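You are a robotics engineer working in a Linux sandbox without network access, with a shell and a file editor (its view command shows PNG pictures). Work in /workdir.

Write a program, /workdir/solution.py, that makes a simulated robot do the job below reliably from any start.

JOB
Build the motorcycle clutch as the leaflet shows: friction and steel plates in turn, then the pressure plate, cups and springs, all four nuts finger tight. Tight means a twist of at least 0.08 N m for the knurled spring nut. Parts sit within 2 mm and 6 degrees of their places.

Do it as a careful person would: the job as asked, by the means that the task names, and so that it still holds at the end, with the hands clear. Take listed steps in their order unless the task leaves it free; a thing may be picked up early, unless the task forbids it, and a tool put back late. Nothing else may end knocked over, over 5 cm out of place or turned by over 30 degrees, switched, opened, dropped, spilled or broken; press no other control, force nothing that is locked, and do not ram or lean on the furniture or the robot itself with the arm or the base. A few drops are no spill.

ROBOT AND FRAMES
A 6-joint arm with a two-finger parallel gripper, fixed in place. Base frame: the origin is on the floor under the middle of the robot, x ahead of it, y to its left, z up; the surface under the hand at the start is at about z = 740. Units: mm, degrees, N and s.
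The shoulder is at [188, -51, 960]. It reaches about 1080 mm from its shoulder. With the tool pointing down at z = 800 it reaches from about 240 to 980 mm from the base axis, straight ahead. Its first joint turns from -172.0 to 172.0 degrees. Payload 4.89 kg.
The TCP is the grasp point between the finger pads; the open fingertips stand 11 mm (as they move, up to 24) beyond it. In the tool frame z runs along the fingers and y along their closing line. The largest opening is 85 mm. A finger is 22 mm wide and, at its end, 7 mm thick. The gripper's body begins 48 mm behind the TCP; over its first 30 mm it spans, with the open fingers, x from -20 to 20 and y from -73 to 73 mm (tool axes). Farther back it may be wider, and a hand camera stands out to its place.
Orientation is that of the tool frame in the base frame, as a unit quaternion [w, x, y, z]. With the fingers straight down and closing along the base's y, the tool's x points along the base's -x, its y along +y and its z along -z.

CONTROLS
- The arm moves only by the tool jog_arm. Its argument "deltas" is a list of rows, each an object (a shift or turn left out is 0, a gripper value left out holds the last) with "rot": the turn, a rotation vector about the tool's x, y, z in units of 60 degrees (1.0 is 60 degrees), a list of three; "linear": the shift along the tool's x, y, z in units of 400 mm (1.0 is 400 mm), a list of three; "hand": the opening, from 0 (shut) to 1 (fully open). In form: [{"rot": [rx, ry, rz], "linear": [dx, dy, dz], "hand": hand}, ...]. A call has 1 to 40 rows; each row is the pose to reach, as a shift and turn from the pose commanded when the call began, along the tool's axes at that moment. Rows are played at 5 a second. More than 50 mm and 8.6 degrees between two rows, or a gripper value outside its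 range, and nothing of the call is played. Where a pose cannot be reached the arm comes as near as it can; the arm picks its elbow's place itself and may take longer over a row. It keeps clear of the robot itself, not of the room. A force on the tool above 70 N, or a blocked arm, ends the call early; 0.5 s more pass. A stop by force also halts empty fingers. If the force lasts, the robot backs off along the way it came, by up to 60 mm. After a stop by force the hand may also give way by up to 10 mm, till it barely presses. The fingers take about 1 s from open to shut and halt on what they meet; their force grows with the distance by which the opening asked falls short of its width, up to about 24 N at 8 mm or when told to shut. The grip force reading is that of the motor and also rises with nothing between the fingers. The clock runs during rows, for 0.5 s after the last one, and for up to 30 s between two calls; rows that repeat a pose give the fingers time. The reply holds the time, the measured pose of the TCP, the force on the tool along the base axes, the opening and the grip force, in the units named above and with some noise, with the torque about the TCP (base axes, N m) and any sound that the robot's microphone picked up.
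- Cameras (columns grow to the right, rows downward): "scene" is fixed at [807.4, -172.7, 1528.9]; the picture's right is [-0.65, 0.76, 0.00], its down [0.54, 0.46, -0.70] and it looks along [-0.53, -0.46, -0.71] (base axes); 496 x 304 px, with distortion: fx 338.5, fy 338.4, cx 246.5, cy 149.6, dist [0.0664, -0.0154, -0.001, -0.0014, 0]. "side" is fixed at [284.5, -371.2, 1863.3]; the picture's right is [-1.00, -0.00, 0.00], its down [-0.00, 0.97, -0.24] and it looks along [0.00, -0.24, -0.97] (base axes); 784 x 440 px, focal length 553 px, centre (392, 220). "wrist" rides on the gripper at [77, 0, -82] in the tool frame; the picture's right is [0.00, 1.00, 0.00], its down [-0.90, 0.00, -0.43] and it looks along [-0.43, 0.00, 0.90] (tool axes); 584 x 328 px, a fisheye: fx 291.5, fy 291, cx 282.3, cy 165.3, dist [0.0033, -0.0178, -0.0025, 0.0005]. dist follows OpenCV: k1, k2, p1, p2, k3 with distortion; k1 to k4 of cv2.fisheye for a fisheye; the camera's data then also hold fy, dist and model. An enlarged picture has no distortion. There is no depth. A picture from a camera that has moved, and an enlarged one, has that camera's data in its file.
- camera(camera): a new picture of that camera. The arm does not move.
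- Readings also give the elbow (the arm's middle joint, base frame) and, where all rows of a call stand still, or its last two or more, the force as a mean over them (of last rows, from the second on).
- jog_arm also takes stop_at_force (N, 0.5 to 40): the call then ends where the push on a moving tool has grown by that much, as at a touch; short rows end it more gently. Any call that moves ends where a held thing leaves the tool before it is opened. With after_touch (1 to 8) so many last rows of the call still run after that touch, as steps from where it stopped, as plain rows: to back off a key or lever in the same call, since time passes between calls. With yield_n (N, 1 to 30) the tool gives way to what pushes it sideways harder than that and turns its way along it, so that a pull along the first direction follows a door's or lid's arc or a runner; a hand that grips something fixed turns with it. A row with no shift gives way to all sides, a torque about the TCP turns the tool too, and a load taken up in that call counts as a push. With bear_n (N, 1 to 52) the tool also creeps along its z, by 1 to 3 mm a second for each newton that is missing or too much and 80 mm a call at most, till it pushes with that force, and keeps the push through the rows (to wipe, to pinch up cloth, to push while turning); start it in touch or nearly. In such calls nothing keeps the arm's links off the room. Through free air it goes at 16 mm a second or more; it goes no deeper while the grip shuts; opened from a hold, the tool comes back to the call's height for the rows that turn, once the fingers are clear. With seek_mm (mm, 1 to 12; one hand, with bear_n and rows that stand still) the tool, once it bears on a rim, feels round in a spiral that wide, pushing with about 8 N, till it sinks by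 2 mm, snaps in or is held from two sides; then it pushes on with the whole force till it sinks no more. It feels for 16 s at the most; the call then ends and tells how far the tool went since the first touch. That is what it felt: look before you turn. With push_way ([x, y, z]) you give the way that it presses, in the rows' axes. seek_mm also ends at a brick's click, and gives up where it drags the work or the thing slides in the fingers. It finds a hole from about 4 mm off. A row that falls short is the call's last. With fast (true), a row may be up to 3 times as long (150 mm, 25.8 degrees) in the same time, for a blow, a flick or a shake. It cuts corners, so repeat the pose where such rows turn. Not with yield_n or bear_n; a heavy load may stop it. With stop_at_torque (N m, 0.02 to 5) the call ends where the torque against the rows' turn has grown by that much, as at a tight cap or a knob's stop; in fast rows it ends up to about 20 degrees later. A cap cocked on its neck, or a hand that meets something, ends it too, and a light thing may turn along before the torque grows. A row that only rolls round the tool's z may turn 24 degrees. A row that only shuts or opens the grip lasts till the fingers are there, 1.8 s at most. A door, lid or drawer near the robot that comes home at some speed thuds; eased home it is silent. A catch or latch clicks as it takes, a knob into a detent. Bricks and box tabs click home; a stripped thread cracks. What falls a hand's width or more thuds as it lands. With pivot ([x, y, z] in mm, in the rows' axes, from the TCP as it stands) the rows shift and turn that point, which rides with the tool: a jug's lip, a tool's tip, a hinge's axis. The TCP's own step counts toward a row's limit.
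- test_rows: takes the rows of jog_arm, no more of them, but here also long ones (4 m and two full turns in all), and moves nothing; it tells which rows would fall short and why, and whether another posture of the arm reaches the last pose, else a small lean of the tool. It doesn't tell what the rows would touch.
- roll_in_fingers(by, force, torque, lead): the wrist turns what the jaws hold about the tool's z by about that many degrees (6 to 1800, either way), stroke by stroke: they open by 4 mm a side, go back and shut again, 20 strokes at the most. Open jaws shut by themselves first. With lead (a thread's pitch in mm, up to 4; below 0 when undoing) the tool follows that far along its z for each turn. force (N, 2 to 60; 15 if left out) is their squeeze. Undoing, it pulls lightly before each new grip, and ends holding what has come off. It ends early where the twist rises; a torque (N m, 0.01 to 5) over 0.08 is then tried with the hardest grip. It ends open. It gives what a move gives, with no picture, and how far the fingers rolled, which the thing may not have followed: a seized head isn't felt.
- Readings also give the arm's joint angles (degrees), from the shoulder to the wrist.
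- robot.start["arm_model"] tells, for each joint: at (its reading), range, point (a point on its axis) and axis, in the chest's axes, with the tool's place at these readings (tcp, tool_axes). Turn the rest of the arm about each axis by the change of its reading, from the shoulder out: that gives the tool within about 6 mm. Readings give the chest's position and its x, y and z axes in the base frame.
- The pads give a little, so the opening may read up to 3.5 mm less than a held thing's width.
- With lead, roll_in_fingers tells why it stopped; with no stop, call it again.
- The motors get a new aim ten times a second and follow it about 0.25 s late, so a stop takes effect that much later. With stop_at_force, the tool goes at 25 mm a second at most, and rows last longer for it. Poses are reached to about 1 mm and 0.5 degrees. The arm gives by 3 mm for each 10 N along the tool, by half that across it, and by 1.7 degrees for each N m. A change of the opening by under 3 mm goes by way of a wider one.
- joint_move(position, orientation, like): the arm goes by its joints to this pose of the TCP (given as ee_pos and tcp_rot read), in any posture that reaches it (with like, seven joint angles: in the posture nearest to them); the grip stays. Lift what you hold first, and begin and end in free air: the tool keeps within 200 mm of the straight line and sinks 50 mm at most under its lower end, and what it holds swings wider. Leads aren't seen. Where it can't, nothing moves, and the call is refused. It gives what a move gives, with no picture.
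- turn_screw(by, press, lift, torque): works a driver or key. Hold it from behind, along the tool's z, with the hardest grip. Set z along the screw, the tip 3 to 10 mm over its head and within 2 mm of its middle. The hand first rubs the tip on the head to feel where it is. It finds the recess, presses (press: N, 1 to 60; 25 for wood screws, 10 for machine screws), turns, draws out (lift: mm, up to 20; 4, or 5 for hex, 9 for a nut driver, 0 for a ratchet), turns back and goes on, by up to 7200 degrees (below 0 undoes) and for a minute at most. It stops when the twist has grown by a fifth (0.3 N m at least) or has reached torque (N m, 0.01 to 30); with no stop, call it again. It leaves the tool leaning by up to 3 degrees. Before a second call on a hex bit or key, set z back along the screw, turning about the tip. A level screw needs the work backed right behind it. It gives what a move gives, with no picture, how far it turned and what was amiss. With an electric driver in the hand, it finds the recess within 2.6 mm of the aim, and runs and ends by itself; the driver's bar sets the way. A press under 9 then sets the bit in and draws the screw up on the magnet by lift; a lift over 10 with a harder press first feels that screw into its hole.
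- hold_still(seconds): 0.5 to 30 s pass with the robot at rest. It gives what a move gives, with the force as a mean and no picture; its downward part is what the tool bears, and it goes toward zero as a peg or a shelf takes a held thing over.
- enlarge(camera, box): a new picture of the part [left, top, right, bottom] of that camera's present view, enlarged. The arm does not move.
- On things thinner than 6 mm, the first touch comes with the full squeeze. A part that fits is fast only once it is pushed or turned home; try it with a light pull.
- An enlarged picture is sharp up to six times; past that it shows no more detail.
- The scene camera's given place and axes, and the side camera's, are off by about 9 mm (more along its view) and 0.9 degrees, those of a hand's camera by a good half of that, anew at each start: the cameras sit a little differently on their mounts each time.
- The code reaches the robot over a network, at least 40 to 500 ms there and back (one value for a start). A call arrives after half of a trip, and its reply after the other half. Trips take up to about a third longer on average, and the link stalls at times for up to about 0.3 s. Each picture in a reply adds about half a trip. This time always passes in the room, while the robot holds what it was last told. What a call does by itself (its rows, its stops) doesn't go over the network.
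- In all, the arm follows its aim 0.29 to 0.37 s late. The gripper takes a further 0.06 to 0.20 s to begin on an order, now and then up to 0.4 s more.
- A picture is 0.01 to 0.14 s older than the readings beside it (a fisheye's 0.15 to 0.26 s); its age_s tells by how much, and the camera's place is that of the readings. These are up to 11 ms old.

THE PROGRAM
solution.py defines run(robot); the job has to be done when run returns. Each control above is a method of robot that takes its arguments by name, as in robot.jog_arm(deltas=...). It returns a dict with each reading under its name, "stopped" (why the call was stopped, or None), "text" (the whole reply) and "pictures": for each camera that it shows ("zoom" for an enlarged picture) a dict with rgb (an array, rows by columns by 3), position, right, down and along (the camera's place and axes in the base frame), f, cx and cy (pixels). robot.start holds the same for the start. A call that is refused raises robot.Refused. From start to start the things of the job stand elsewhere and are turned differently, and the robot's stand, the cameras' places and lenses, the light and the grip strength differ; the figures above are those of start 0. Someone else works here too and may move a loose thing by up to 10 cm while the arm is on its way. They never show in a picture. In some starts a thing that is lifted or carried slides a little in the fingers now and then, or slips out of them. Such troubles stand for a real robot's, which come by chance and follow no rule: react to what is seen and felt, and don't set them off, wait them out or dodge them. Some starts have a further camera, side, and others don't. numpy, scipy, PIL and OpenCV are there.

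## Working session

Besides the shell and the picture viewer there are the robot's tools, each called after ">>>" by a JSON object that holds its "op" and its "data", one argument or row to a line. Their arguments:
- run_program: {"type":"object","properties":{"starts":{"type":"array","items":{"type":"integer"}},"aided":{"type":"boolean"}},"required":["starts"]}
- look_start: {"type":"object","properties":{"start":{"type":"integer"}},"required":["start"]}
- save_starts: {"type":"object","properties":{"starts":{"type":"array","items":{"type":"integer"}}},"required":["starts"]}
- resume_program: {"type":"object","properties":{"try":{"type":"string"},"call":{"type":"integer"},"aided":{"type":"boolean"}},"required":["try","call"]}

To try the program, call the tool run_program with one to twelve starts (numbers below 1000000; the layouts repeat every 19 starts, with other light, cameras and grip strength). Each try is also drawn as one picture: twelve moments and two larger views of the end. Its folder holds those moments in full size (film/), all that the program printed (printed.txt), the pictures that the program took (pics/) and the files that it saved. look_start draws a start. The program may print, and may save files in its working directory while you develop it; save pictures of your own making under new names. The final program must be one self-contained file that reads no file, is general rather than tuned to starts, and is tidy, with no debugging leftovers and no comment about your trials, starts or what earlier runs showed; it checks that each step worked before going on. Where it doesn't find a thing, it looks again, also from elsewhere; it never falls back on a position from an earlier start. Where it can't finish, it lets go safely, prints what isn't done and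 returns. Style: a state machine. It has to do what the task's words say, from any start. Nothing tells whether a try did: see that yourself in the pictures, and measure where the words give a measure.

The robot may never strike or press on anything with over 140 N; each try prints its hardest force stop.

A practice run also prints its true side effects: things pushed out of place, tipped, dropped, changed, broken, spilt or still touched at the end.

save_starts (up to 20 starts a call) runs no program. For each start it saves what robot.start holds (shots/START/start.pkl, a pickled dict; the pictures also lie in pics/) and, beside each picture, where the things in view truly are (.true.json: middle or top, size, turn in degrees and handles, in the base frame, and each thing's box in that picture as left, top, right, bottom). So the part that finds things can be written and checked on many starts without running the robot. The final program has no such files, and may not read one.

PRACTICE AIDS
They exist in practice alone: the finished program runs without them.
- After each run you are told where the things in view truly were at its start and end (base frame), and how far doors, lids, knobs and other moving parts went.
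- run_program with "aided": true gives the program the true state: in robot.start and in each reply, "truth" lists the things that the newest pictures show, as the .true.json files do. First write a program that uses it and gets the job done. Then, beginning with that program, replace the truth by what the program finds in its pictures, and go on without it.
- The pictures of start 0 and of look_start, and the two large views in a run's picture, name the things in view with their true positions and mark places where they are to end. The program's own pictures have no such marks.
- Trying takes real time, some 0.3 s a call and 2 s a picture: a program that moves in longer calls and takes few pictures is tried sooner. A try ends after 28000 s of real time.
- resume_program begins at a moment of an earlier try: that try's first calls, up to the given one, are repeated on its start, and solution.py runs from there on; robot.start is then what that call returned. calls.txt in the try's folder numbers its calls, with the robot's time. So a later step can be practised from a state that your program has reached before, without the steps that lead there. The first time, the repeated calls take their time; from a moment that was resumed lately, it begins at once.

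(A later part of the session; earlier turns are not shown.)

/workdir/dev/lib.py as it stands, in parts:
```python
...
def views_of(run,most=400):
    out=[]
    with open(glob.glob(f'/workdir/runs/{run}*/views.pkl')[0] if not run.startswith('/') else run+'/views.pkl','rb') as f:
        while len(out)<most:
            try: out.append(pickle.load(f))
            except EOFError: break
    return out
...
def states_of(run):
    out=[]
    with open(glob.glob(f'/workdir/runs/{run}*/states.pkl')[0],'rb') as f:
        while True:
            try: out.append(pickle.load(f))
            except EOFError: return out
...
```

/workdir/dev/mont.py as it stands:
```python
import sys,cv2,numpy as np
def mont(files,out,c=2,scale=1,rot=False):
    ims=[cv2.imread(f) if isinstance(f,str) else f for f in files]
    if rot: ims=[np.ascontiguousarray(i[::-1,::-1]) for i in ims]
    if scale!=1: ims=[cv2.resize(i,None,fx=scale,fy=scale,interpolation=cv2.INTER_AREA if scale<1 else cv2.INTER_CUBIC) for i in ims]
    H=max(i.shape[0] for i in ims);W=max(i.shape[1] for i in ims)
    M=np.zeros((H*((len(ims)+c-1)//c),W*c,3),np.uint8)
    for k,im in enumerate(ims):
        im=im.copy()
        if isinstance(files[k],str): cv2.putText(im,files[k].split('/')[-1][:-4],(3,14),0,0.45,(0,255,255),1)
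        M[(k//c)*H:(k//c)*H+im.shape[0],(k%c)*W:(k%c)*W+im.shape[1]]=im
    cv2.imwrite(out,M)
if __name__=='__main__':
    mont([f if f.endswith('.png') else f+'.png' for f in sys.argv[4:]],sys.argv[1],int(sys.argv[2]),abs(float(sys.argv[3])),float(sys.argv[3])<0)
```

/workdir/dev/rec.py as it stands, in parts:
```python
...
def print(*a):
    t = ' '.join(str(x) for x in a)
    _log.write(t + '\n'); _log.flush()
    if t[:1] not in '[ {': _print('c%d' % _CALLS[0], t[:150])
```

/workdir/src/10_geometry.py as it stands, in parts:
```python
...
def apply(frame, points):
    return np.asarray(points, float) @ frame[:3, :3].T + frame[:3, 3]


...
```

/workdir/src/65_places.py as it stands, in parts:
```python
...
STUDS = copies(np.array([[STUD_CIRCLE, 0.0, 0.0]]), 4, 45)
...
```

```bash
cd /workdir/dev; cat > t41.py <<'E'
from lib import *
T={29:'306 -690; 284 -668;328 -668;284 -712;328 -712; 329 -668;284 -712;284 -668;328 -711',
30:'255 -740;233 -717;233 -762;278 -718;278 -762;233 -717;278 -762;277 -718;233 -761',
31:'305 -740;282 -718;327 -718;283 -762;327 -762;327 -761;282 -719;327 -718;283 -762',
32:'598 -378;567 -377;629 -378;598 -347;598 -409;598 -409;598 -347;567 -377;630 -378',
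33:'304 -640;282 -662;326 -663;325 -618;282 -619;325 -663;281 -662;282 -619;325 -618',
34:'205 -740;183 -718;227 -718;226 -761;183 -762;183 -718;227 -718;184 -762;227 -761',
35:'640 355;618 377;662 333;618 333;662 377;662 378;661 332;618 377;618 332',
36:'155 -741;132 -719;177 -719;133 -763;177 -763;177 -718;177 -764;133 -719;132 -764'}
for s,t in T.items():
    t=np.array([[float(x) for x in p.split()] for p in t.split(';')])
    S=states_of('025_start%d'%s)[-1]['S']; F=S['bench']['frame']; studs=apply(F,STUDS)[:,:2]
    print('==',s,F[:2,3])
    for p in S['seated'][7:16]:
        c=p['frame'][:2,3]; k=p['kind']
        ref=F[:2,3] if k[0]=='p' else studs[np.argmin(np.linalg.norm(studs-c,axis=1))]
        tt=t[:1] if k[0]=='p' else t[1:5] if k=='cup' else t[5:]
        tt=tt[np.argmin(np.linalg.norm(tt-c,axis=1))]
        print('  %-8s seen %s %.1f  end %s %.1f'%(k[:8],c-ref,np.linalg.norm(c-ref),tt-ref,np.linalg.norm(tt-ref)))
D=views_of('024_start28'); print(D[-1]['truth'][:2])
E
python3 t41.py
```

```text
== 29 [ 304.64 -690.25]
  pressure seen [ 1.65 -0.33] 1.7  end [1.36 0.25] 1.4
  cup      seen [ 1.5  -0.13] 1.5  end [1.27 0.33] 1.3
  cup      seen [1.12 0.07] 1.1  end [1.43 0.33] 1.5
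  cup      seen [1.37 0.41] 1.4  end [1.44 0.17] 1.4
  cup      seen [ 1.44 -0.6 ] 1.6  end [1.28 0.17] 1.3
  spring   seen [1.15 0.16] 1.2  end [2.43 0.33] 2.5
  spring   seen [1.51 0.32] 1.5  end [1.27 0.33] 1.3
  spring   seen [1.39 0.19] 1.4  end [1.28 0.17] 1.3
  spring   seen [1.42 0.62] 1.6  end [1.44 1.17] 1.9
== 30 [ 255.09 -739.82]
  pressure seen [-0.06 -0.09] 0.1  end [-0.09 -0.18] 0.2
  cup      seen [-0.35  0.49] 0.6  end [-0.15  0.93] 0.9
  cup      seen [ 0.7  -0.17] 0.7  end [ 0.96 -0.28] 1.0
  cup      seen [ 0.59 -0.07] 0.6  end [ 1.01 -0.12] 1.0
  cup      seen [ 0.3  -0.02] 0.3  end [-0.2  -0.23] 0.3
  spring   seen [0.46 0.63] 0.8  end [ 0.01 -0.12] 0.1
  spring   seen [-0.33  0.6 ] 0.7  end [-0.15  0.93] 0.9
  spring   seen [0.12 0.05] 0.1  end [-0.2   0.77] 0.8
  spring   seen [ 0.47 -0.1 ] 0.5  end [ 0.96 -0.28] 1.0
== 31 [ 305.2  -740.09]
  pressure seen [0.41 0.01] 0.4  end [-0.2   0.09] 0.2
  cup      seen [ 0.45 -0.  ] 0.5  end [-1.28  0.16] 1.3
  cup      seen [ 0.34 -0.46] 0.6  end [-0.12  0.18] 0.2
  cup      seen [ 0.36 -0.44] 0.6  end [-0.27  0.  ] 0.3
  cup      seen [-0.1   0.26] 0.3  end [-0.11  0.02] 0.1
  spring   seen [ 0.39 -0.31] 0.5  end [-0.12  0.18] 0.2
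  spring   seen [-0.54 -0.4 ] 0.7  end [-1.28 -0.84] 1.5
  spring   seen [-0.2   0.83] 0.9  end [-0.11  1.02] 1.0
  spring   seen [-0.07  0.19] 0.2  end [-0.27  0.  ] 0.3
== 32 [ 597.94 -377.91]
  pressure seen [0.55 0.06] 0.6  end [ 0.06 -0.09] 0.1
  cup      seen [0.38 0.23] 0.4  end [0.06 0.9 ] 0.9
  cup      seen [ 0.48 -0.43] 0.6  end [ 0.06 -0.07] 0.1
  cup      seen [ 0.5  -0.06] 0.5  end [ 0.05 -0.09] 0.1
  cup      seen [-0.09  0.52] 0.5  end [ 0.08 -0.09] 0.1
  spring   seen [ 0.3  -0.04] 0.3  end [ 0.05 -0.09] 0.1
  spring   seen [-0.07  0.95] 0.9  end [ 0.08 -0.09] 0.1
  spring   seen [ 0.09 -0.14] 0.2  end [ 1.06 -0.07] 1.1
  spring   seen [0.26 0.56] 0.6  end [0.06 0.9 ] 0.9
== 33 [ 304.85 -640.39]
  pressure seen [-1.01 -0.26] 1.0  end [-0.85  0.39] 0.9
  cup      seen [-1.01 -0.62] 1.2  end [-0.93 -0.54] 1.1
  cup      seen [-1.01  0.19] 1.0  end [-0.76 -0.68] 1.0
  cup      seen [-1.65 -0.24] 1.7  end [-1.77  0.48] 1.8
  cup      seen [-0.58  0.07] 0.6  end [-0.92  0.3 ] 1.0
  spring   seen [-0.31  0.5 ] 0.6  end [-1.92  0.3 ] 1.9
  spring   seen [-0.97 -0.72] 1.2  end [-1.77  0.48] 1.8
  spring   seen [-1.07 -0.  ] 1.1  end [-1.76 -0.68] 1.9
  spring   seen [-0.94 -0.82] 1.2  end [-0.93 -0.54] 1.1
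== 34 [ 204.98 -739.93]
  pressure seen [-0.04  0.25] 0.3  end [ 0.02 -0.07] 0.1
  cup      seen [-0.16  0.35] 0.4  end [0.1  0.02] 0.1
  cup      seen [0.34 0.67] 0.8  end [-0.06  0.  ] 0.1
  cup      seen [-0.37  1.06] 1.1  end [-0.89  0.86] 1.2
  cup      seen [ 0.28 -0.28] 0.4  end [-0.05 -0.15] 0.2
  spring   seen [-0.23  0.47] 0.5  end [0.1  0.02] 0.1
  spring   seen [ 0.54 -0.25] 0.6  end [ 0.95 -0.15] 1.0
  spring   seen [-0.46  0.85] 1.0  end [0.11 0.86] 0.9
  spring   seen [0.67 0.64] 0.9  end [-0.06  0.  ] 0.1
== 35 [640.17 354.83]
  pressure seen [-0.14  0.04] 0.1  end [-0.17  0.17] 0.2
  cup      seen [ 0.21 -0.19] 0.3  end [-0.24  0.07] 0.2
  cup      seen [0.04 0.3 ] 0.3  end [-0.11  0.26] 0.3
  cup      seen [-0.09  0.38] 0.4  end [-0.27  0.23] 0.4
  cup      seen [-0.26  0.01] 0.3  end [-0.08  0.1 ] 0.1
  spring   seen [0.56 0.3 ] 0.6  end [-0.24 -0.93] 1.0
  spring   seen [-0.26  0.46] 0.5  end [-0.11  1.26] 1.3
  spring   seen [-0.16 -0.63] 0.7  end [-0.27  0.23] 0.4
  spring   seen [-0.4  -0.28] 0.5  end [-1.08 -0.9 ] 1.4
== 36 [ 155.17 -740.29]
  pressure seen [ 0.27 -0.29] 0.4  end [-0.17 -0.71] 0.7
  cup      seen [ 0.33 -0.28] 0.4  end [-0.1  -0.62] 0.6
  cup      seen [ 0.57 -0.34] 0.7  end [-0.24 -0.8 ] 0.8
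  cup      seen [-0.53 -0.63] 0.8  end [-1.26 -0.64] 1.4
  cup      seen [-0.35 -0.62] 0.7  end [-0.08 -0.78] 0.8
  spring   seen [ 0.03 -0.07] 0.1  end [-0.1   0.38] 0.4
  spring   seen [-0.2 -1. ] 1.0  end [-0.26 -0.64] 0.7
  spring   seen [-1.05 -1.51] 1.8  end [-1.24 -1.8 ] 2.2
  spring   seen [-0.58 -1.07] 1.2  end [-0.08 -1.78] 1.8
[{'name': 'friction plate', 'centre': [355.0, -740.0, 780.0], 'size': [140.0, 140.0, 4.0], 'yaw': 180.0, 'tilt': 0, 'foot_top_z': [778.0, 782.0]}, {'name': 'steel clutch plate', 'centre': [355.0, -740.0, 790.0], 'size': [126.0, 126.0, 2.0], 'yaw': 180.0, 'tilt': 0, 'foot_top_z': [789.0, 791.0]}]
```

```bash
cd /workdir/dev; cat > t42.py <<'E'
from lib import *
for run in sys.argv[1:]:
    D=views_of(run,999); print('==',run); last=None
    for d in D:
        S=d['state']
        if d['tag'] not in('check','retreat') or len(S['seated'])<11 or not d['truth']: continue
        F=S['bench']['frame']; studs=apply(F,STUDS)[:,:2]; row='%2d '%len(S['seated'])
        for x in d['truth']:
            if x['name']=='pressure plate': row+='lid %5.1f %5.1f %4d |'%(*(x['centre'][:2]-F[:2,3]),x['yaw'])
        for st in studs:
            for nm in ('spring cup','clutch spring'):
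                t=[x for x in d['truth'] if x['name']==nm and np.linalg.norm(x['centre'][:2]-st)<5]
                row+=' %4.1f %4.1f %4d,'%(*(t[0]['centre'][:2]-st),t[0]['yaw']) if t else ' '*16
            row+='|'
        print(row)
E
python3 t42.py 024_start27 024_start28 020_start20; for s in 29 33; do grep -A14 "inspect #7" ../runs/025_start$s/log.txt | cut -c1-150 | tail -n +3;  grep -B6 "sits pressure" ../runs/025_start$s/log.txt | cut -c1-150; done
```

```text
== 024_start27
11 lid  -0.1  -0.1 -180 | -0.0  0.0  158,                | -0.2  0.0 -157,                | -0.2 -0.1  -41,                | -0.0 -0.1   35,                |
12 lid  -0.1  -0.1 -180 | -0.0  0.0  158,                | -0.2  0.0 -157,  0.8  0.0  -10,| -0.2 -0.1  -41,                | -0.0 -0.1   35,                |
13 lid  -0.1  -0.1 -180 | -0.0  0.0  158,                | -0.2  0.0 -157,  0.8  0.0  -10,| -0.2 -0.1  -41, -1.2 -0.1  122,| -0.0 -0.1   35,                |
14 lid  -0.1  -0.1 -180 | -1.0  0.0  158, -0.0  0.0   97,| -0.2  0.0 -157,  0.8  0.0  -10,| -0.2 -0.1  -41, -1.2 -0.1  122,| -0.0 -0.1   35,                |
15 lid  -0.1  -0.1 -180 | -1.0  0.0  158, -0.0  0.0   97,| -0.2  0.0 -157,  0.8  0.0  -10,| -0.2 -0.1  -41, -1.2 -0.1  122,| -1.0 -0.1   35, -1.0 -0.1  -82,|
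16 lid  -0.1  -0.1 -180 | -1.0  0.0  158, -0.0  0.0   97,| -0.2  0.0 -157,  0.8  0.0  -10,| -0.2 -0.1  -41, -1.2 -0.1  122,| -1.0 -0.1   35, -1.0 -0.1  -82,|
17 lid  -0.1  -0.1 -180 | -1.0  0.0  158, -0.0  0.0   97,| -0.2  0.0 -157,  0.8  0.0  -10,| -0.2 -0.1  -41, -1.2 -0.1  122,| -1.0 -0.1   35, -1.0 -0.1  -82,|
18 lid  -0.1  -0.1 -180 | -0.0  0.0  158, -0.0  0.0   97,|  0.8  0.0 -157,  0.8  0.0  -10,| -0.2 -0.1  -41, -1.2 -0.1  122,| -1.0 -0.1   35, -1.0  0.9  -82,|
19 lid  -0.1  -0.1 -180 | -0.0  0.0  158, -0.0  0.0   97,|  0.8  0.0 -157,  0.8  0.0  -10,| -0.2 -0.1  -41, -0.2 -0.1  122,| -0.0 -0.1   35, -1.0  0.9  -82,|
20 lid  -0.1  -0.1 -180 | -0.0  0.0  158, -0.0  0.0   97,|  0.8  0.0 -157,  0.8  0.0  -10,| -0.2 -0.1  -41, -0.2 -0.1  122,| -0.0 -0.1   35, -1.0  0.9  -82,|
== 024_start28
11 lid  -0.2  -0.3 -180 | -0.2  0.9  -93,                | -0.3  0.8  -44,                | -0.3  0.6  171,                |  0.9  0.7  -83,                |
12 lid  -0.2  -0.3 -180 | -0.2  0.9  -93,                | -0.3  0.8  -44, -0.3  0.8 -100,| -0.3  0.6  171,                |  0.9  0.7  -83,                |
13 lid  -0.2  -0.3 -180 | -0.2  0.9  -93,                | -0.3  0.8  -44, -0.3  0.8 -100,| -0.3  0.6  171,                |  0.9  0.7  -83, -0.1  0.7  131,|
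14 lid  -0.2  -0.3 -180 | -0.2  0.9  -93, -0.2 -0.1   23,| -0.3  0.8  -44, -0.3  0.8 -100,| -0.3  0.6  171,                |  0.9  0.7  -83, -0.1  0.7  131,|
15 lid  -0.2  -0.3 -180 | -0.2  0.9  -93, -0.2 -0.1   23,| -0.3  0.8  -44, -0.3  0.8 -100,|  0.7  0.6  170, -0.3  0.6 -115,|  0.9  0.7  -83, -0.1  0.7  131,|
16 lid  -0.2  -0.3 -180 | -0.2  0.9  -93, -0.2 -0.1   23,| -0.3  0.8  -44, -0.3  0.8 -100,|  0.7  0.6  170, -0.3  0.6 -115,|  0.9  0.7  -83, -0.1  0.7  131,|
17 lid  -0.2  -0.3 -180 | -0.2  0.9  -93, -0.2 -0.1   23,| -0.3  0.8  -44, -0.3  0.8 -100,|  0.7  0.6  170, -0.3  0.6 -115,|  0.9  0.7  -83, -0.1  0.7  131,|
18 lid  -0.2   0.7 -180 | -0.2  0.9  -94, -0.2  0.9   23,| -0.3  0.8  -44, -0.3  0.8 -100,|  0.7  0.6  170, -0.3  1.6 -115,|  0.9  0.7  -83, -0.1  0.7  131,|
19 lid  -0.2   0.7 -180 | -0.2  0.9  -94, -0.2  0.9   23,| -0.3  0.8  -44, -0.3  0.8 -100,|  0.7  0.6  170, -0.3  1.6 -115,|  0.9  0.7  -83, -0.1  0.7  131,|
20 lid  -0.2   0.7 -180 | -0.2  0.9  -94, -0.2  0.9   23,| -0.3  0.8  -44, -0.3  0.8 -100,|  0.7  0.6  170, -0.3  1.6 -115,|  0.9  0.7  -83, -0.1  0.7  131,|
== 020_start20
    fit pick v63 d [0.13 0.08 0.13] [-0.   0.6 -0. ] a0.99
[c299 t498] carry 
[c302 t503] insert 
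    fit see_held v64 d [ 0.11 -0.13  0.37] [-0.1  0.   0. ] a0.95
    fit see_held v65 d [ 0.03 -0.02  0.07] [0.  0.2 0.1] a0.91
   lowered True [ 0.36 -0.16 -0.23] [ 0.2 -0.9 -0.9]
    fit see_held v66 d [-0.03  0.05 -0.1 ] [ 0.1 -0.2 -0. ] a0.93
   release [ 1.19 -0.23  2.17 -0.11  0.32 -0.1 ]
[c343 t558] check 
   sits pressure plate (-0.3 -1.7 -0.3 y0.3 t0.1) a0.97 c1.00
[c346 t561] inspect #8 cup (-29.0 101.1 0.0 y0.0 t0.1)
[c348 t564] pick lean 0 sq 1 open 38.0 low 0
    fit pick v69 d [ 0.16 -0.04  0.59] [-0.2 -0.1  0. ] a0.88
    fit see_held v64 d [ 0.11 -0.13  0.37] [-0.1  0.   0. ] a0.95
    fit see_held v65 d [ 0.03 -0.02  0.07] [0.  0.2 0.1] a0.91
   lowered True [ 0.36 -0.16 -0.23] [ 0.2 -0.9 -0.9]
    fit see_held v66 d [-0.03  0.05 -0.1 ] [ 0.1 -0.2 -0. ] a0.93
   release [ 1.19 -0.23  2.17 -0.11  0.32 -0.1 ]
[c343 t558] check 
   sits pressure plate (-0.3 -1.7 -0.3 y0.3 t0.1) a0.97 c1.00
    fit pick v69 d [0.24 0.05 0.07] [-0.2  0.7  0.1] a0.91
[c341 t606] carry 
[c344 t612] insert 
    fit see_held v70 d [-0.47 -0.37  0.05] [ 0.1 -0.1 -0.1] a0.87
    fit see_held v71 d [ 0.02 -0.04  0.01] [-0.1  0.1  0.1] a0.82
   lowered True [-0.06  0.06  0.44] [ 0.   0.2 -0.7]
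    fit see_held v72 d [-0.05  0.04 -0.15] [ 0. -0. -0.] a0.92
   release [-1.32 -0.37  0.94 -0.07  0.14 -0.16]
[c384 t668] check 
   sits pressure plate (-0.3 1.0 0.3 y-0.1 t0.2) a0.93 c1.00
[c387 t671] inspect #8 cup (-48.6 128.8 -0.0 y0.0 t0.0)
[c389 t673] pick lean 0 sq 1 open 38.0 low 0
    fit pick v75 d [0.05 0.21 0.18] [-0.1 -0.1 -0. ] a0.92
    fit see_held v70 d [-0.47 -0.37  0.05] [ 0.1 -0.1 -0.1] a0.87
    fit see_held v71 d [ 0.02 -0.04  0.01] [-0.1  0.1  0.1] a0.82
   lowered True [-0.06  0.06  0.44] [ 0.   0.2 -0.7]
    fit see_held v72 d [-0.05  0.04 -0.15] [ 0. -0. -0.] a0.92
   release [-1.32 -0.37  0.94 -0.07  0.14 -0.16]
[c384 t668] check 
   sits pressure plate (-0.3 1.0 0.3 y-0.1 t0.2) a0.93 c1.00
```

```bash
cd /workdir; sed -n 304,343p runs/025_start29/trace.txt | sed 's/ft_torque.*//; s/insert jog_arm time_s=[0-9.]*//' ; echo; sed -n 350,384p runs/025_start33/trace.txt | sed 's/ft_torque.*//; s/insert jog_arm time_s=[0-9.]*//'; grep -h "release" runs/025_start*/log.txt | python3 -c "
import sys,numpy as np
A=np.array([[float(x) for x in l.split('[')[1].split(']')[0].split()] for l in sys.stdin])
h=np.hypot(A[:,0],A[:,1]); print(len(h),np.sort(h)[::-1][:20].round(2))"
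```

```text
304  ee_pos=[304.1, -690.7, 837.0] contact_force=[0.4, 0.1, -2.0] 
305  ee_pos=[304.7, -689.8, 836.5] contact_force=[0.4, -0.1, -2.1] 
306  ee_pos=[304.7, -689.8, 836.0] contact_force=[-0.7, 0.4, -1.9] 
307  ee_pos=[304.7, -689.8, 835.4] contact_force=[0.1, 0.7, -1.9] 
308  ee_pos=[303.9, -690.2, 836.1] contact_force=[0.3, 0.0, -1.0] 
309 insert enlarge 
310  ee_pos=[304.8, -690.2, 828.2] contact_force=[0.2, -0.9, -0.9] 
311  ee_pos=[304.8, -690.2, 828.2] contact_force=[0.4, 0.1, -1.5] 
312  ee_pos=[303.5, -689.5, 828.4] contact_force=[-0.4, 0.5, -1.5] 
313  ee_pos=[303.7, -690.7, 828.4] contact_force=[0.5, 0.1, -1.2] 
314  ee_pos=[304.7, -691.2, 827.1] contact_force=[-0.3, 0.5, 0.2] 
315  ee_pos=[304.7, -690.1, 827.9] contact_force=[-0.5, 0.1, -1.7] 
316  ee_pos=[304.5, -690.3, 828.8] contact_force=[-0.1, -0.9, -0.8] 
317  ee_pos=[304.6, -690.3, 828.3] contact_force=[0.0, 0.8, -1.5] 
318  ee_pos=[304.6, -689.7, 828.8] contact_force=[0.2, 0.3, -1.4] 
319  ee_pos=[304.6, -689.7, 828.9] contact_force=[0.7, -0.3, -2.5] 
320  ee_pos=[304.5, -689.4, 828.1] contact_force=[0.5, 0.4, -1.5] 
321  ee_pos=[304.7, -689.4, 828.9] contact_force=[0.1, -0.3, -2.0] 
322  ee_pos=[303.6, -689.8, 828.0] contact_force=[0.3, 0.6, -1.8] 
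323  ee_pos=[304.8, -689.5, 827.9] contact_force=[0.5, 1.1, -1.1] 
324  ee_pos=[305.7, -689.2, 829.0] contact_force=[0.0, -0.3, -1.5] 
325  ee_pos=[304.6, -689.7, 828.4] contact_force=[-0.1, -0.8, -0.7] 
326  ee_pos=[304.0, -689.9, 829.0] contact_force=[-0.5, 0.7, -1.7] 
327  ee_pos=[304.8, -689.9, 828.5] contact_force=[-1.1, 0.0, -1.7] 
328  ee_pos=[303.9, -689.7, 828.6] contact_force=[-0.3, 0.1, -0.5] 
329  ee_pos=[304.0, -690.8, 827.3] contact_force=[0.5, -0.4, -1.6] 
330  ee_pos=[303.9, -690.0, 828.6] contact_force=[0.1, 0.3, -1.0] 
331  ee_pos=[304.0, -691.0, 828.5] contact_force=[0.4, -0.2, -2.2] 
332  ee_pos=[304.0, -690.2, 828.3] contact_force=[-0.1, 0.3, -2.0] 
333  ee_pos=[305.0, -690.2, 827.9] contact_force=[0.1, 0.3, -1.0] 
334  ee_pos=[305.1, -691.0, 827.5] contact_force=[-0.1, -0.6, -1.4] 
335  ee_pos=[303.7, -690.2, 827.2] contact_force=[0.0, -0.4, -2.3] 
336  ee_pos=[303.5, -689.4, 828.4] contact_force=[-0.8, 0.5, -1.2] 
337  ee_pos=[303.9, -690.5, 828.2] contact_force=[-0.3, 0.0, -1.9] 
338  ee_pos=[304.0, -691.2, 828.0] contact_force=[0.2, 1.3, -2.0] 
339  ee_pos=[305.7, -690.1, 828.7] contact_force=[0.3, 0.3, -1.6] 
340  ee_pos=[305.7, -690.2, 828.3] contact_force=[0.1, 0.0, -0.1] 
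341  ee_pos=[305.7, -690.2, 829.1] contact_force=[0.7, 1.1, -1.8] 
342 insert enlarge 
343  ee_pos=[305.8, -690.3, 829.0] contact_force=[-0.4, -0.1, 0.3] 

350 insert enlarge 
351  ee_pos=[306.1, -640.1, 826.2] contact_force=[0.0, 0.2, -0.7] 
352  ee_pos=[304.6, -640.2, 824.3] contact_force=[2.6, -0.2, -0.1] 
353  ee_pos=[305.6, -640.3, 824.9] contact_force=[-0.1, 0.4, -1.4] 
354  ee_pos=[305.7, -640.3, 825.1] contact_force=[0.1, 0.1, -1.7] 
355  ee_pos=[306.0, -640.5, 826.1] contact_force=[-0.1, -0.1, -1.3] 
356  ee_pos=[305.6, -639.7, 825.7] contact_force=[0.1, -0.6, -1.2] 
357  ee_pos=[306.8, -640.0, 825.3] contact_force=[0.6, 0.2, -1.3] 
358  ee_pos=[306.6, -640.3, 826.0] contact_force=[0.0, 0.5, -1.9] 
359  ee_pos=[305.7, -640.9, 825.7] contact_force=[0.9, 0.8, -1.8] 
360  ee_pos=[305.7, -641.0, 825.6] contact_force=[0.6, -0.2, -1.3] 
361  ee_pos=[306.5, -640.3, 825.3] contact_force=[0.1, 0.0, -1.5] 
362  ee_pos=[306.5, -640.3, 825.3] contact_force=[-0.1, 0.2, -0.2] 
363  ee_pos=[306.5, -640.3, 825.2] contact_force=[0.1, 1.2, -1.2] 
364  ee_pos=[306.5, -640.3, 824.9] contact_force=[-0.4, 0.3, -2.2] 
365  ee_pos=[306.5, -640.2, 826.0] contact_force=[-0.3, 0.8, -2.0] 
366  ee_pos=[306.5, -640.2, 826.0] contact_force=[0.5, -0.2, -0.7] 
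367  ee_pos=[305.6, -640.7, 825.4] contact_force=[0.1, 0.8, -2.5] 
368  ee_pos=[306.6, -640.3, 825.6] contact_force=[0.5, -0.4, -1.8] 
369  ee_pos=[306.1, -640.8, 826.0] contact_force=[-0.5, 0.2, -1.4] 
370  ee_pos=[306.1, -640.8, 825.8] contact_force=[0.4, -0.4, -2.1] 
371  ee_pos=[306.1, -640.8, 825.8] contact_force=[0.4, -0.1, -1.1] 
372  ee_pos=[305.9, -640.9, 826.3] contact_force=[0.8, -0.6, -0.8] 
373  ee_pos=[306.9, -640.5, 826.5] contact_force=[-0.1, 0.6, -0.9] 
374  ee_pos=[305.8, -641.1, 826.2] contact_force=[1.0, -0.4, -2.1] 
375  ee_pos=[306.9, -640.5, 826.2] contact_force=[-0.3, 0.4, -1.2] 
376  ee_pos=[306.9, -640.6, 826.1] contact_force=[0.2, -0.1, -1.0] 
377  ee_pos=[306.4, -641.4, 825.9] contact_force=[-0.1, -0.8, -2.0] 
378  ee_pos=[306.0, -639.3, 826.0] contact_force=[-0.2, -0.1, -1.2] 
379  ee_pos=[306.6, -640.2, 825.8] contact_force=[-0.5, -0.9, -1.4] 
380  ee_pos=[306.6, -640.3, 825.8] contact_force=[-0.4, 0.9, -1.7] 
381  ee_pos=[306.6, -640.3, 825.6] contact_force=[1.3, 0.5, -1.6] 
382  ee_pos=[304.9, -640.4, 825.2] contact_force=[-0.1, 0.7, -1.1] 
383 insert enlarge 
384  ee_pos=[305.0, -640.3, 825.7] contact_force=[-0.7, -0.2, -0.2] 
129 [1.37 1.21 0.67 0.59 0.48 0.48 0.46 0.42 0.42 0.41 0.38 0.38 0.36 0.36
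 0.36 0.36 0.35 0.34 0.34 0.33]
```

```bash
cd /workdir; grep -v "fit see_held\|fit pick\|release" runs/025_start29/log.txt | cut -c1-160 | awk '/inspect #9/{f=1} /inspect #10/{f=0} f' | head -50; echo ======; grep -v "fit see_held\|fit pick\|release" runs/025_start31/log.txt | cut -c1-160 | awk '/\[c53[0-9]/{f=1} /inspect #15/{f=0} f' | head -70
```

```text
[c390 t629] inspect #9 cup (20.8 129.0 0.0 y0.0 t0.0)
[c392 t632] pick lean 0 sq 1 open 38.0 low 0
[c400 t647] carry 
[c403 t653] insert 
   lowered True [ 0.07  0.37 -1.87] [ 0.7 -0.3  0.6]
[c419 t676] check 
   sits cup (-0.2 -1.1 1.9 y-0.0 t0.3) a0.27 c0.59
   sits cup (-0.2 -0.7 2.6 y0.0 t0.1) a0.25 c0.38
check: the cup does not sit in its place
[c424 t681] recover 
[c424 t681] search 
   sits cup (-1.2 -1.0 -4.4 y0.0 t0.2) a0.29 c0.40
   sits cup (0.9 -1.6 -3.1 y0.0 t0.3) a0.25 c0.44
   sits cup (1.7 -1.5 -0.1 y0.0 t0.3) a0.36 c0.81
   strays [array([ 29., -27.,  70.]), array([ 23., -22.,  82.]), array([23., 22., 82.]), array([-21., -22.,  82.])]
[c426 t683] search 
[c426 t683] examine cup [ 29. -27.  70.]
   stance cup (22.6 -21.3 53.2 y-10.3 t15.7) low 50.5
   examined 0.37 0.69
[c432 t695] pick lean 0 sq 0 open 38.0 low 0
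[c439 t715] carry 
[c442 t720] set_aside lean 10 to (39.3 145.7 1.0 y-7.7 t5.7)
   lowered True [-0.17 -0.53  1.28] [ 0.7 -0.8  0.5]
[c445 t727] inspect #9 cup (39.3 145.7 1.0 y-7.7 t5.7)
[c448 t731] examine cup [ 40. 145.  11.]
   stance cup (39.6 145.2 0.2 y16.8 t0.8) low 0.0
   examined 0.61 0.66
[c455 t747] pick lean 0 sq 1 open 38.0 low 0
[c460 t759] carry 
[c463 t764] insert 
   lowered True [-0.17 -0.74  0.12] [ 0.3 -0.2 -0.6]
[c474 t781] check 
   sits cup (0.2 0.2 0.3 y-0.0 t0.3) a0.78 c1.00
======
[c530 t996] inspect #10 cup (-89.2 214.0 0.0 y0.0 t0.1)
[c532 t999] pick lean 0 sq 1 open 38.0 low 0
[c539 t1015] carry 
carry: stopped in row 2: the held thing left the tool; the commanded pose is now the measured one
[c542 t1019] recover 
[c542 t1019] inspect #10 cup (59.6 249.1 0.0 y0.0 t0.1)
[c544 t1022] pick lean 0 sq 1 open 38.0 low 0
[c553 t1040] carry 
[c556 t1047] insert 
   lowered True [ 0.02 -0.73  0.55] [ 0.1 -0.2  0.5]
[c569 t1068] check 
   sits cup (0.2 -0.4 0.9 y0.0 t0.1) a0.81 c1.00
[c572 t1071] search 
   strays []
[c574 t1075] search 
   strays []
[c576 t1080] search 
[c578 t1085] inspect #11 cup (-91.6 214.3 0.0 y0.0 t0.0)
[c580 t1090] examine cup [-92. 214.  10.]
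   stance cup (-94.0 218.1 24.2 y44.5 t152.3) low 0.4
   examined 0.75 0.29
[c586 t1104] search 
   strays [array([-95., 217.,  10.]), array([ 94., 137.,  10.])]
[c588 t1111] search 
[c588 t1111] examine cup [ 94. 137.  10.]
   stance cup (95.7 126.0 8.2 y26.7 t112.5) low -11.4
   examined -0.18 0.19
[c594 t1130] search 
   strays []
[c596 t1137] search 
   strays []
[c598 t1142] search 
   sits cup (-1.1 -0.7 0.7 y0.0 t0.2) a0.28 c0.50
   strays [array([ 22., -22.,  82.])]
[c600 t1147] search 
[c600 t1147] examine cup [ 22. -22.  82.]
   stance cup (-2.3 -10.0 68.3 y2.0 t101.4) low 51.6
   examined -0.08 0.29
[c607 t1164] search 
   strays []
[c609 t1170] search 
   strays [array([-336.,  287.,   10.]), array([-89., 214.,  10.])]
[c611 t1176] search 
[c611 t1176] examine cup [-336.  287.   10.]
   stance cup (-345.6 300.5 7.8 y-10.6 t106.9) low -10.4
   examined 0.19 0.25
[c618 t1197] search 
   strays []
[c620 t1205] search 
   strays [array([-88., 219.,  10.])]
[c622 t1209] search 
   strays []
[c624 t1216] search 
   strays []
[c626 t1222] search 
   strays []
[c628 t1228] search 
   strays []
[c630 t1235] search 
   strays []
[c632 t1243] search 
   strays []
[c634 t1249] search 
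   strays []
[c636 t1256] search 
   strays []
[c638 t1261] search 
   strays []
[c640 t1268] search 
   strays []
```

```bash
cd /workdir; grep -v "fit see_held\|fit pick\|release" runs/025_start31/log.txt | cut -c1-160 | awk '/\[c640/{f=1} /inspect #12/{f=0} f' | head -40; cat src/62_fallen.py; cd dev; python3 - <<'E'
from lib import *
D=views_of('025_start31',999)
print([(d['n'],d['tag'],round(d['t'])) for d in D if 990<d['t']<1110 or 1260<d['t']<1400])
E
```

```text
[c640 t1268] search 
   strays []
[c642 t1273] search 
[c644 t1278] inspect #11 cup (-91.5 214.0 0.1 y0.0 t0.1)
[c646 t1283] examine cup [-91. 214.  10.]
   stance cup (-91.7 214.0 0.1 y17.8 t0.7) low -0.0
   examined 0.76 0.71
[c652 t1298] pick lean 0 sq 1 open 38.0 low 0
[c658 t1314] carry 
[c661 t1321] insert 
   lowered True [0.17 0.43 0.88] [-0.5  0.9  0.2]
[c675 t1344] check 
   sits cup (-0.3 0.3 0.6 y-0.0 t0.1) a0.83 c0.94


# ---------------------------------------------------------------- cups, springs and nuts in any stance

class Stencil(Chart):
    """A level chart: above 0 where a part's colour shows and nothing known explains it, below 0 where it does not."""

    def __init__(self, view, bench, sought, half, step):
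        super().__init__(view, pose(sought.middle), half, step)
        self.kind, self.eye = sought.kind, view.origin
        self.canvas = np.full(self.x.shape, PLAIN, np.uint8)
        for points, mark in bench.scenery(sought):
            self.paint(self.pixels(points), mark)
        self.points = apply(self.frame, np.stack([self.x, self.y, 0 * self.x], -1))
        blind = ~self.seen | (bench.leaflet_gap(self.points) < 2)
        grey = np.maximum(CUP.stands_out(*hues(self.rgb)) * (self.canvas == PLAIN), blind) > 0.5
        floor = cv2.morphologyEx(self.closed(grey, 3.0), cv2.MORPH_OPEN, np.ones((int(36 / step) | 1,) * 2))
        known = (floor == 0) & ~blind & (self.canvas != ALIKE)
        shown = self.closed(self.kind.stands_out(*hues(self.rgb)) * known, 1.5)
        if self.kind is NUT:
            light = self.rgb[..., 1]
            glare = np.maximum((light > 250) * cv2.dilate(shown, self.disc(4.0)), (light > 220) & grey & known)
            shown = self.closed(np.maximum(shown, glare), 4.0)
        shown = cv2.morphologyEx(shown, cv2.MORPH_OPEN, self.disc(1.0))
        self.values = (shown - 0.6 * (1 - shown) * (self.canvas == PLAIN)) * known

    def disc(self, radius):
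        return (np.hypot(*self.grid(radius)) <= radius).astype(np.uint8)

    def closed(self, image, radius):
        return cv2.morphologyEx(image.astype(np.float32), cv2.MORPH_CLOSE, self.disc(radius))

    def pixels(self, points):
        ray, eye = points - self.eye, self.eye - self.frame[:3, 3]
        return (eye[:2] - ray[..., :2] * eye[2] / np.minimum(ray[..., 2:], -20)) / self.step + self.count

    def paint(self, pixels, mark):
        cv2.fillConvexPoly(self.canvas, cv2.convexHull((16 * pixels).astype(np.int32)), mark, shift=4)

    def blobs(self):
        """Per pixel, the mean over a spot as large as the part."""
        spot = self.disc(self.kind.radius)
        return correlate(self.values, spot / spot.sum())

    def overlap(self, frames):
        """Per pose, the sum over the part's silhouette, as a share of its usual size."""
        sums = []
        for outlines in zip(*(self.pixels(placed(frames, hull)) for hull in self.kind.hulls)):
            self.canvas[:] = 0
            for outline in outlines:
                self.paint(outline, 1)
            sums.append(self.values[self.canvas > 0].sum())
        return np.array(sums) * self.step ** 2 / (2 * self.kind.radius * self.kind.height)


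def upright_at(kind, middle):
    return pose(middle - kind.height / 2 * UP)


def lowest(kind, frame):
    return apply(frame, np.vstack(kind.hulls))[:, 2].min()


def grounded(kind, frame, floor):
    return shifted(frame, (floor - lowest(kind, frame)) * UP)


def nearest_stance(kind, frame):
    """The nearest pose, about the same middle, in which a small part rests on a level: standing or lying."""
    tilt = min((0.0, 82.0 if kind is CUP else 90.0, 180.0), key=lambda stance: abs(stance - tilt_of(frame)))
    rotation = turn((0.0 if kind.flips and tilt == 180 else tilt) * heading(bearing(frame[:3, 2]) + 90))
    return pose(apply(frame, kind.height / 2 * UP), rotation) @ upright_at(kind, np.zeros(3))


def find_strays(view, bench, kind, spot, reach):
    """Where the view shows something of that kind's colour and size that is not yet known, clearest first."""
    stencil = Stencil(view, bench, Part(kind, pose(spot)), reach, 1.0)
    places = []
    for _, row, column in peaks(cv2.GaussianBlur(stencil.blobs(), (0, 0), 4), 0.12, 12):
        if not busy(view, stencil.points[row, column][None], 2 * kind.radius)[0]:
            continue
        ray = stencil.points[row, column] - view.origin
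        high, low = (view.origin + ray * (bench.z + height + 10 - view.origin[2]) / ray[2] for height in (LID_Z, 0))
        places.append(high if span(high, bench.at(0, 0)) < WALL_OUT else low)
    return places


def find_middle(views, bench, sought):
    """The point near the part's supposed place at which all the views show a blob of its colour."""
    ticks = np.arange(-26, 27, 2.0)
    points = np.stack(np.meshgrid(ticks, ticks, np.arange(6, 100, 2.0)), -1).reshape(len(ticks) ** 2, -1, 3)
    points += [*sought.middle[:2], bench.z]
    stencils = [Stencil(view, bench, sought, 70, 1.0) for view in views]
    score = np.mean([sample(stencil.blobs(), stencil.pixels(points), cv2.BORDER_CONSTANT) for stencil in stencils], 0)
    score -= 0.004 * np.linalg.norm(points - sought.middle, axis=-1) + bench.within_clutch(points, LID_Z)
    return points.reshape(-1, 3)[np.argmax(score)]


def find_stance(views, bench, part):
    """Moves a small part to the pose that best fits its silhouette and edges in these views.

    Returns how well they bear it out.
    """
    kind, middle = part.kind, find_middle(views, bench, part)
    supposed_axis = UP if kind.flips else part.frame[:3, 2]
    part.frame, foot = upright_at(kind, middle), upright_at(kind, np.zeros(3))
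    stencils = [Stencil(view, bench, part, 28, 0.5) for view in views]

    def silhouette(frame, steps, _=0.0):
        frames = np.array([frame @ foot] * len(steps))
        frames[:, :3, :3] = turn(steps[:, 3:]) @ frame[:3, :3]
        frames[:, :3, 3] = frame[:3, 3] + steps[:, :3] + frames[:, :3, :3] @ foot[:3, 3]
        return np.mean([stencil.overlap(frames) for stencil in stencils], 0)

    def edges(frame, steps, scatter=0.5):
        steps = np.hstack([steps[:, :3] + np.cross(np.radians(steps[:, 3:]), frame[:3, :3] @ foot[:3, 3]), steps[:, 3:]])
        return np.mean([edge_support(view, kind, frame @ foot, steps, scatter) for view in views], 0)

    def both(frame, steps, scatter=0.5):
        return silhouette(frame, steps) + (0 if kind is SPRING else 2 * edges(frame, steps, scatter))

    def ranked(support, frames):
        return sorted(frames, key=lambda frame: -support(frame, np.zeros((1, 6)))[0])

    starts = [pose(middle, turn(tilt * heading(yaw))) for tilt, yaws in kind.stances for yaw in yaws]
    rough = ranked(silhouette, [narrow(silhouette, start, [2.5] * 3 + [12] * 3, 4, 40) for start in starts])
    fine = ranked(both, [narrow(both, start, [1.5] * 3 + [6] * 3, 6, 80) for start in ranked(both, rough[:12])[:5]])
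    best = narrow(both, fine[0], [0.7] * 3 + [3] * 3, 5, 150)
    reverse = kind.ends_alike and best[:3, 2] @ supposed_axis < 0
    part.frame = best @ pose(rotation=turn([180 * reverse, 0, 0])) @ foot
    print('   stance', kind.name, desc(inverse(bench.frame) @ part.frame), 'low %.1f' % (lowest(kind, part.frame) - bench.z))  # DEV
    stance = nearest_stance(kind, part.frame)
    if abs(tilt_of(stance) - tilt_of(part.frame)) < 7:
        part.frame = stance
    if lowest(kind, part.frame) < bench.z + 1.7:
        part.frame = grounded(kind, part.frame, bench.z)
    return silhouette(best, np.zeros((1, 6)))[0], edges(best, np.zeros((1, 6)))[0]
[(95, 'check', 996), (96, 'inspect', 999), (97, 'pick', 1005), (98, 'inspect', 1022), (99, 'pick', 1027), (100, 'insert', 1047), (101, 'insert', 1056), (102, 'insert', 1066), (103, 'check', 1071), (104, 'search', 1075), (105, 'search', 1080), (106, 'search', 1085), (107, 'inspect', 1090), (108, 'examine', 1095), (109, 'examine', 1101), (110, 'examine', 1104), (135, 'search', 1261), (136, 'search', 1268), (137, 'search', 1273), (138, 'search', 1278), (139, 'inspect', 1283), (140, 'examine', 1289), (141, 'examine', 1292), (142, 'examine', 1298), (143, 'pick', 1306), (144, 'insert', 1321), (145, 'insert', 1328), (146, 'insert', 1341), (147, 'check', 1347), (148, 'inspect', 1350), (149, 'pick', 1356), (150, 'insert', 1376), (151, 'insert', 1383)]
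```

```bash
cd /workdir/dev; python3 sv.py 025_start31 106 107 108 109 110 140 141 142 -c 4; cat sv.py; cat ../src/55_finding.py
```

```text
# show views: sv.py run n1 n2 ... [-c cols] ; draws the state's models
from lib import *
import argparse
ap=argparse.ArgumentParser(); ap.add_argument('run'); ap.add_argument('n',nargs='+',type=int); ap.add_argument('-c',type=int,default=2); ap.add_argument('-s',type=float,default=1); ap.add_argument('-m',action='store_true'); ap.add_argument('-o',default='/workdir/v/a.png')
a=ap.parse_args(); D=views_of(a.run); K={k.name:k for k in (FRICTION,STEEL,PRESSURE,CUP,SPRING,NUT)}
ims=[]
for n in a.n:
    d=D[n]; v=mkview(d); im=bgr(v).copy()
    if a.m and d['state']:
        for p in d['state']['loose']:
            draw(v,moved(p['frame'],facing_edges(v,K[p['kind']],p['frame'])),im)
        h=d['state']['job'].get('held')
        if h is not None:
            f=v.tool@h; draw(v,moved(f,facing_edges(v,K[d['state']['part']['kind']],f)),im,(255,0,255))
    ims.append(label(im,'%d %s t%.0f'%(d['n'],d['tag'],d['t'])))
tile(ims,a.o,a.c,a.s)


# ---------------------------------------------------------------- finding parts

class Part:
    """A part's kind and pose, with the view that it was last seen in."""

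    def __init__(self, kind, frame, view=None, score=0.0):
        self.kind, self.frame, self.view, self.score = kind, frame, view, score
        self.failures, self.last_seen, self.doubtful = 0, view, False

    @property
    def middle(self):
        return apply(self.frame, [0, 0, self.kind.height / 2])

    @property
    def shell(self):
        return apply(self.frame, self.kind.shell)

    def underside(self):
        """The height of its lowest point."""
        return self.shell[:, 2].min() - self.kind.shell[:, 2].min()


class Outline:
    """A model whose edges are the same from everywhere."""

    def __init__(self, *edges):
        self.outline = np.vstack(edges)

    def edges(self, eye):
        return self.outline


RING = Outline(arc(63.2, 0.0, count=36), arc(50.8, 0.0, count=30))
DISC = Outline(arc(62.85, 0.0, count=48))
RAIL_Z, MAT_Z = 12.8, 3.5


def busy(view, points, size):
    """Per point, whether the view has as many edges there as a small part of that size shows."""
    pixels = int(size * view.pixels_per_mm(points.reshape(-1, 3).mean(0))) | 1
    return sample(cv2.blur(np.linalg.norm(view.edge_field(0.5), axis=2), (pixels, pixels)), view.project(points)) > 0.12


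def candidates(view, model, stance, reach, blur, floor):
    """(support, pose) wherever the model's edges show, within `reach` on the level of `stance`."""
    step = max(0.4, 1.5 * blur / view.pixels_per_mm(stance[:3, 3]))
    ticks = np.arange(-reach, reach, step)
    x, y = np.meshgrid(ticks, ticks)
    offsets = np.stack([x, y, 0 * x], -1)
    worth = view.sees(offsets + stance[:3, 3])
    if isinstance(model, Round):
        worth &= busy(view, offsets + apply(stance, [0, 0, model.height / 2]), 2 * model.radius)
    tiles = np.floor(x / 70) * 100 + np.floor(y / 70)
    score = np.zeros(x.shape, np.float32)
    for tile in np.unique(tiles[worth]):
        chosen = worth & (tiles == tile)
        middle = offsets[chosen].mean(0)
        score[chosen] = sweep(view, model, shifted(stance, middle), offsets[chosen] - middle, blur)
    return [(support, shifted(stance, offsets[row, column]))
            for support, row, column in peaks(score, floor, 10 / step)]


def best_turn(view, model, frame, angles):
    turned = [frame @ pose(rotation=rot_z(angle)) for angle in angles]
    return max(turned, key=lambda trial: sweep(view, model, trial, np.zeros((1, 3)), 1.5)[0])


def locate_basket(view, guess):
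    """The basket's pose near a rough guess, or None. Its square foot tells the studs' quarter."""
    foot = around([line((BASE_HALF, side * 45, BASE_Z), (BASE_HALF, side * 72, BASE_Z), 16) for side in (-1, 1)], 4)
    seen = []
    for yaw in range(0, 90, 3):
        stance = pose(guess[:3, 3], rot_z(yaw))
        seen += candidates(view, Outline(facing_edges(view, BASKET, stance), foot), stance, 90, 2.0, 0.1)
    if seen:
        basket, agreement = fit_pose([view], BASKET, max(seen, key=lambda entry: entry[0])[1], [4, 4, 8, 0.8, 0.8, 2])
        return basket if agreement > 0.55 else None


def confirm(view, kind, frame, sigma):
    """The part, if its fitted edges and its colour bear it out."""
    if kind.colour(view, frame) < 0.25:
        return None
    frame, agreement = fit_pose([view], kind, frame, sigma)
    colour = kind.colour(view, frame)
    support = sweep(view, kind, frame, np.zeros((1, 3)))[0]
    score = support * agreement * colour
    return Part(kind, frame, view, score) if agreement > 0.45 and colour > 0.4 and score > 0.15 else None


def same_place(a, b):
    return isinstance(a.kind, Round) == isinstance(b.kind, Round) and span(a.middle, b.middle) < 13


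def distinct(parts):
    """The best of the parts that claim the same place."""
    kept = []
    for part in sorted(filter(None, parts), key=lambda part: -part.score):
        if not any(same_place(part, other) for other in kept):
            kept.append(part)
    return kept


def is_wood(redness, yellowness, light):
    return (redness + yellowness > 0.2) & (redness < 0.25)


def is_mat(redness, yellowness, light):
    return (redness < -0.04) & (abs(yellowness) < 0.1)


def find_plates(view, spot, reach, allowed, heights=(5.0, 15.0)):
    """Friction, steel and pressure plates that lie about level within `reach` of a spot on the bench."""
    found = []
    for model, kinds, lift, floor in ((RING, (FRICTION, STEEL), 0.0, 0.13), (DISC, (PRESSURE,), 4.0, 0.13)):
        seen = sorted((entry for height in heights
                       for entry in candidates(view, model, pose(spot + (height + lift) * UP), reach, 2.0, floor)),
                      key=lambda entry: -entry[0])
        for (_, frame), kind in itertools.product(seen[:24], kinds):
            frame = shifted(frame, -kind.outline[0, 2] * UP)
            if (allowed(frame[:3, 3]) and kind.colour(view, frame) > 0.3
                    and not any(part and span(part.middle, frame[:3, 3]) < 16 for part in found)):
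                frame = best_turn(view, kind, frame, np.arange(0, kind.period, 2.5))
                found.append(confirm(view, kind, frame, [2.5, 2.5, 6, 4, 4, 1.5]))
    return distinct(found)


def find_small(view, spot, reach, allowed):
    """Cups, springs and nuts that stand upright within `reach` of a spot."""
    found = []
    for kind in (CUP, SPRING, NUT):
        for _, frame in candidates(view, kind, pose(spot), reach, 1.2, 0.22):
            if allowed(frame[:3, 3]):
                if is_mat(*view.hues(apply(frame, arc(kind.radius + 5, 0)[:, :3]))).mean() > 0.5:
                    way = view.origin - frame[:3, 3]
                    frame = shifted(frame, way * MAT_Z / way[2])
                found.append(confirm(view, kind, frame, [1, 1, 0.4, 0.3, 0.3, 0.1]))
    return distinct(found)


def find_fallen_plates(view, spot, reach, allowed, kind):
    """Plates of one kind at any height and slant that a fall may leave them in."""
    tilts = [np.zeros(3)] + [tilt * heading(yaw) for tilt, count in ((17, 8), (32, 12))
                             for yaw in np.arange(count) * 360 / count]
    stances = [pose(spot + height * UP, turn(tilt)) for tilt in tilts for height in (12, 28, 44, 58, 72)
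               if height > 55 * np.sin(np.radians(np.linalg.norm(tilt)))]
    model, sigma = DISC if kind is PRESSURE else RING, [3, 3, 7, 7, 7, 2]
    seen = [entry for stance in stances for entry in candidates(view, model, stance, reach, 2.5, 0.13)]
    found = []
    for _, frame in sorted(seen, key=lambda entry: -entry[0])[:150]:
        if len(found) < 25 and allowed(frame[:3, 3]) and kind.colour(view, frame) > 0.3:
            frame = search_pose(view, model, frame, sigma) @ pose(-kind.outline[0, 2] * UP)
            found.append(confirm(view, kind, best_turn(view, kind, frame, np.arange(0, kind.period, 2.5)), sigma))
    return distinct(found)


def find_caught(view, kind, seat, rim):
    """A plate that hangs in the basket between its seat and the rim, or a nut that stands on its stud."""
    if kind is NUT:
        return confirm(view, kind, shifted(seat, -2 * UP), kind.seat_sigma)
    if not isinstance(kind, Plate):
        return None
    starts = [shifted(seat, (rim - seat[2, 3]) * UP)]
    for share, yaw in itertools.product((0.2, 0.45), range(0, 360, 45)):
        rise = share * (rim - seat[2, 3])
        starts.append(nudged(seat, np.r_[rise * UP, np.degrees(rise / 60) * heading(yaw)]))
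    found = distinct(confirm(view, kind, start, [1, 1, 3, 3, 3, 2]) for start in starts)
    return found[0] if found else None


def colour_votes(views, middle, half, step, test):
    """A chart of how many more views show a colour there than do not; and the chart's grid."""
    charts = [Chart(view, middle, half, step) for view in views]
    return sum(chart.seen * np.where(test(*hues(chart.rgb)), 1.0, -1.0) for chart in charts), charts[0]


def ridges(views, grid, half_width):
    """Per column of a grid of points on a mat: how clearly it runs along a light ridge."""
    total = count = 0
    for view in views:
        pixels = view.project(grid)
        rgb = sample(view.rgb, pixels)
        light, seen = np.log(rgb.mean(2) + 10), is_mat(*hues(rgb)) * sample(view.free, pixels, cv2.BORDER_CONSTANT)
        ridge = light - np.maximum(np.roll(light, half_width, 1), np.roll(light, -half_width, 1))
        total, count = total + (np.clip(ridge, -0.05, 0.05) * seen).sum(0), count + seen.sum(0)
    return cv2.GaussianBlur((total / (count + 20))[None].astype(np.float32), (0, 0), half_width / 4)


def find_rails(views, bench):
    """Points on top of the rails that run from end to end of the mats."""
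    votes, chart = colour_votes(views, bench @ pose(MAT_Z * UP), 600, 2.0, is_mat)
    mats = cv2.morphologyEx((votes > 0).astype(np.uint8), cv2.MORPH_OPEN, np.ones((3, 3)))
    mats = cv2.morphologyEx(mats, cv2.MORPH_CLOSE, np.ones((13, 13)))
    points = [np.zeros((0, 3))]
    for left, top, width, height, area in cv2.connectedComponentsWithStats(mats)[2][1:]:
        if area * chart.step ** 2 < 25000:
            continue
        xs, ys = chart.x[0, left:left + width], chart.y[top:top + height, 0]
        x, y = np.meshgrid(np.arange(xs[0] + 12, xs[-1] - 12, 0.5) - xs.mean(), ys[2:-2] - ys.mean())
        grids = [apply(bench @ pose([xs.mean(), ys.mean(), RAIL_Z], rot_z(yaw)), np.stack([x, y, 0 * x], -1))
                 for yaw in np.arange(-5, 5.1, 0.5)]
        grid, ridge = max(((grid, ridges(views, grid, 8)) for grid in grids), key=lambda entry: entry[1].max())
        points += [grid[:, np.clip(column + side, 0, x.shape[1] - 1)]
                   for _, _, column in peaks(ridge, 0.01, 50) for side in (-6, 0, 6)]
    return np.vstack(points)


def find_leaflet(views, bench):
    """The middle of the leaflet's foot, with y pointing away from it, and its half width."""
    middle, half, step = bench @ pose([0, -170, 0]), 480, 3.0
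    votes, chart = colour_votes(views, middle, half, step, is_wood)
    wood = np.sign(votes).astype(np.float32)
    x, y = chart.grid(180)
    best = (0.7, None)
    for yaw in np.arange(-24, 24.1, 1.5):
        c, s, _ = heading(yaw)
        along, ahead = x * c + y * s, y * c - x * s
        bands = [(abs(along) < 150) & (ahead * side > 0) & (ahead * side < 24) for side in (1, -1)]
        score = correlate(wood, bands[0] / bands[0].sum() - bands[1] / bands[1].sum())
        score *= (abs(chart.x) < 250) & (abs(chart.y) < 90)
        at = np.unravel_index(score.argmax(), score.shape)
        if score[at] > best[0]:
            best = (score[at], pose([chart.x[at], chart.y[at], 0], rot_z(yaw)))
    if best[1] is None:
        return None
    ticks = np.arange(-330, 331, step)
    band = apply(best[1], np.stack(np.broadcast_arrays(ticks, -np.arange(6, 30, step)[:, None], 0), -1))
    bare = ticks[sample(wood, band[..., :2] / step + chart.count).mean(0) > 0.7]
    left, right = bare[bare < -100].max(initial=-330), bare[bare > 100].min(initial=330)
    return middle @ best[1] @ pose([(left + right) / 2, 0, 0]), (right - left) / 2
```

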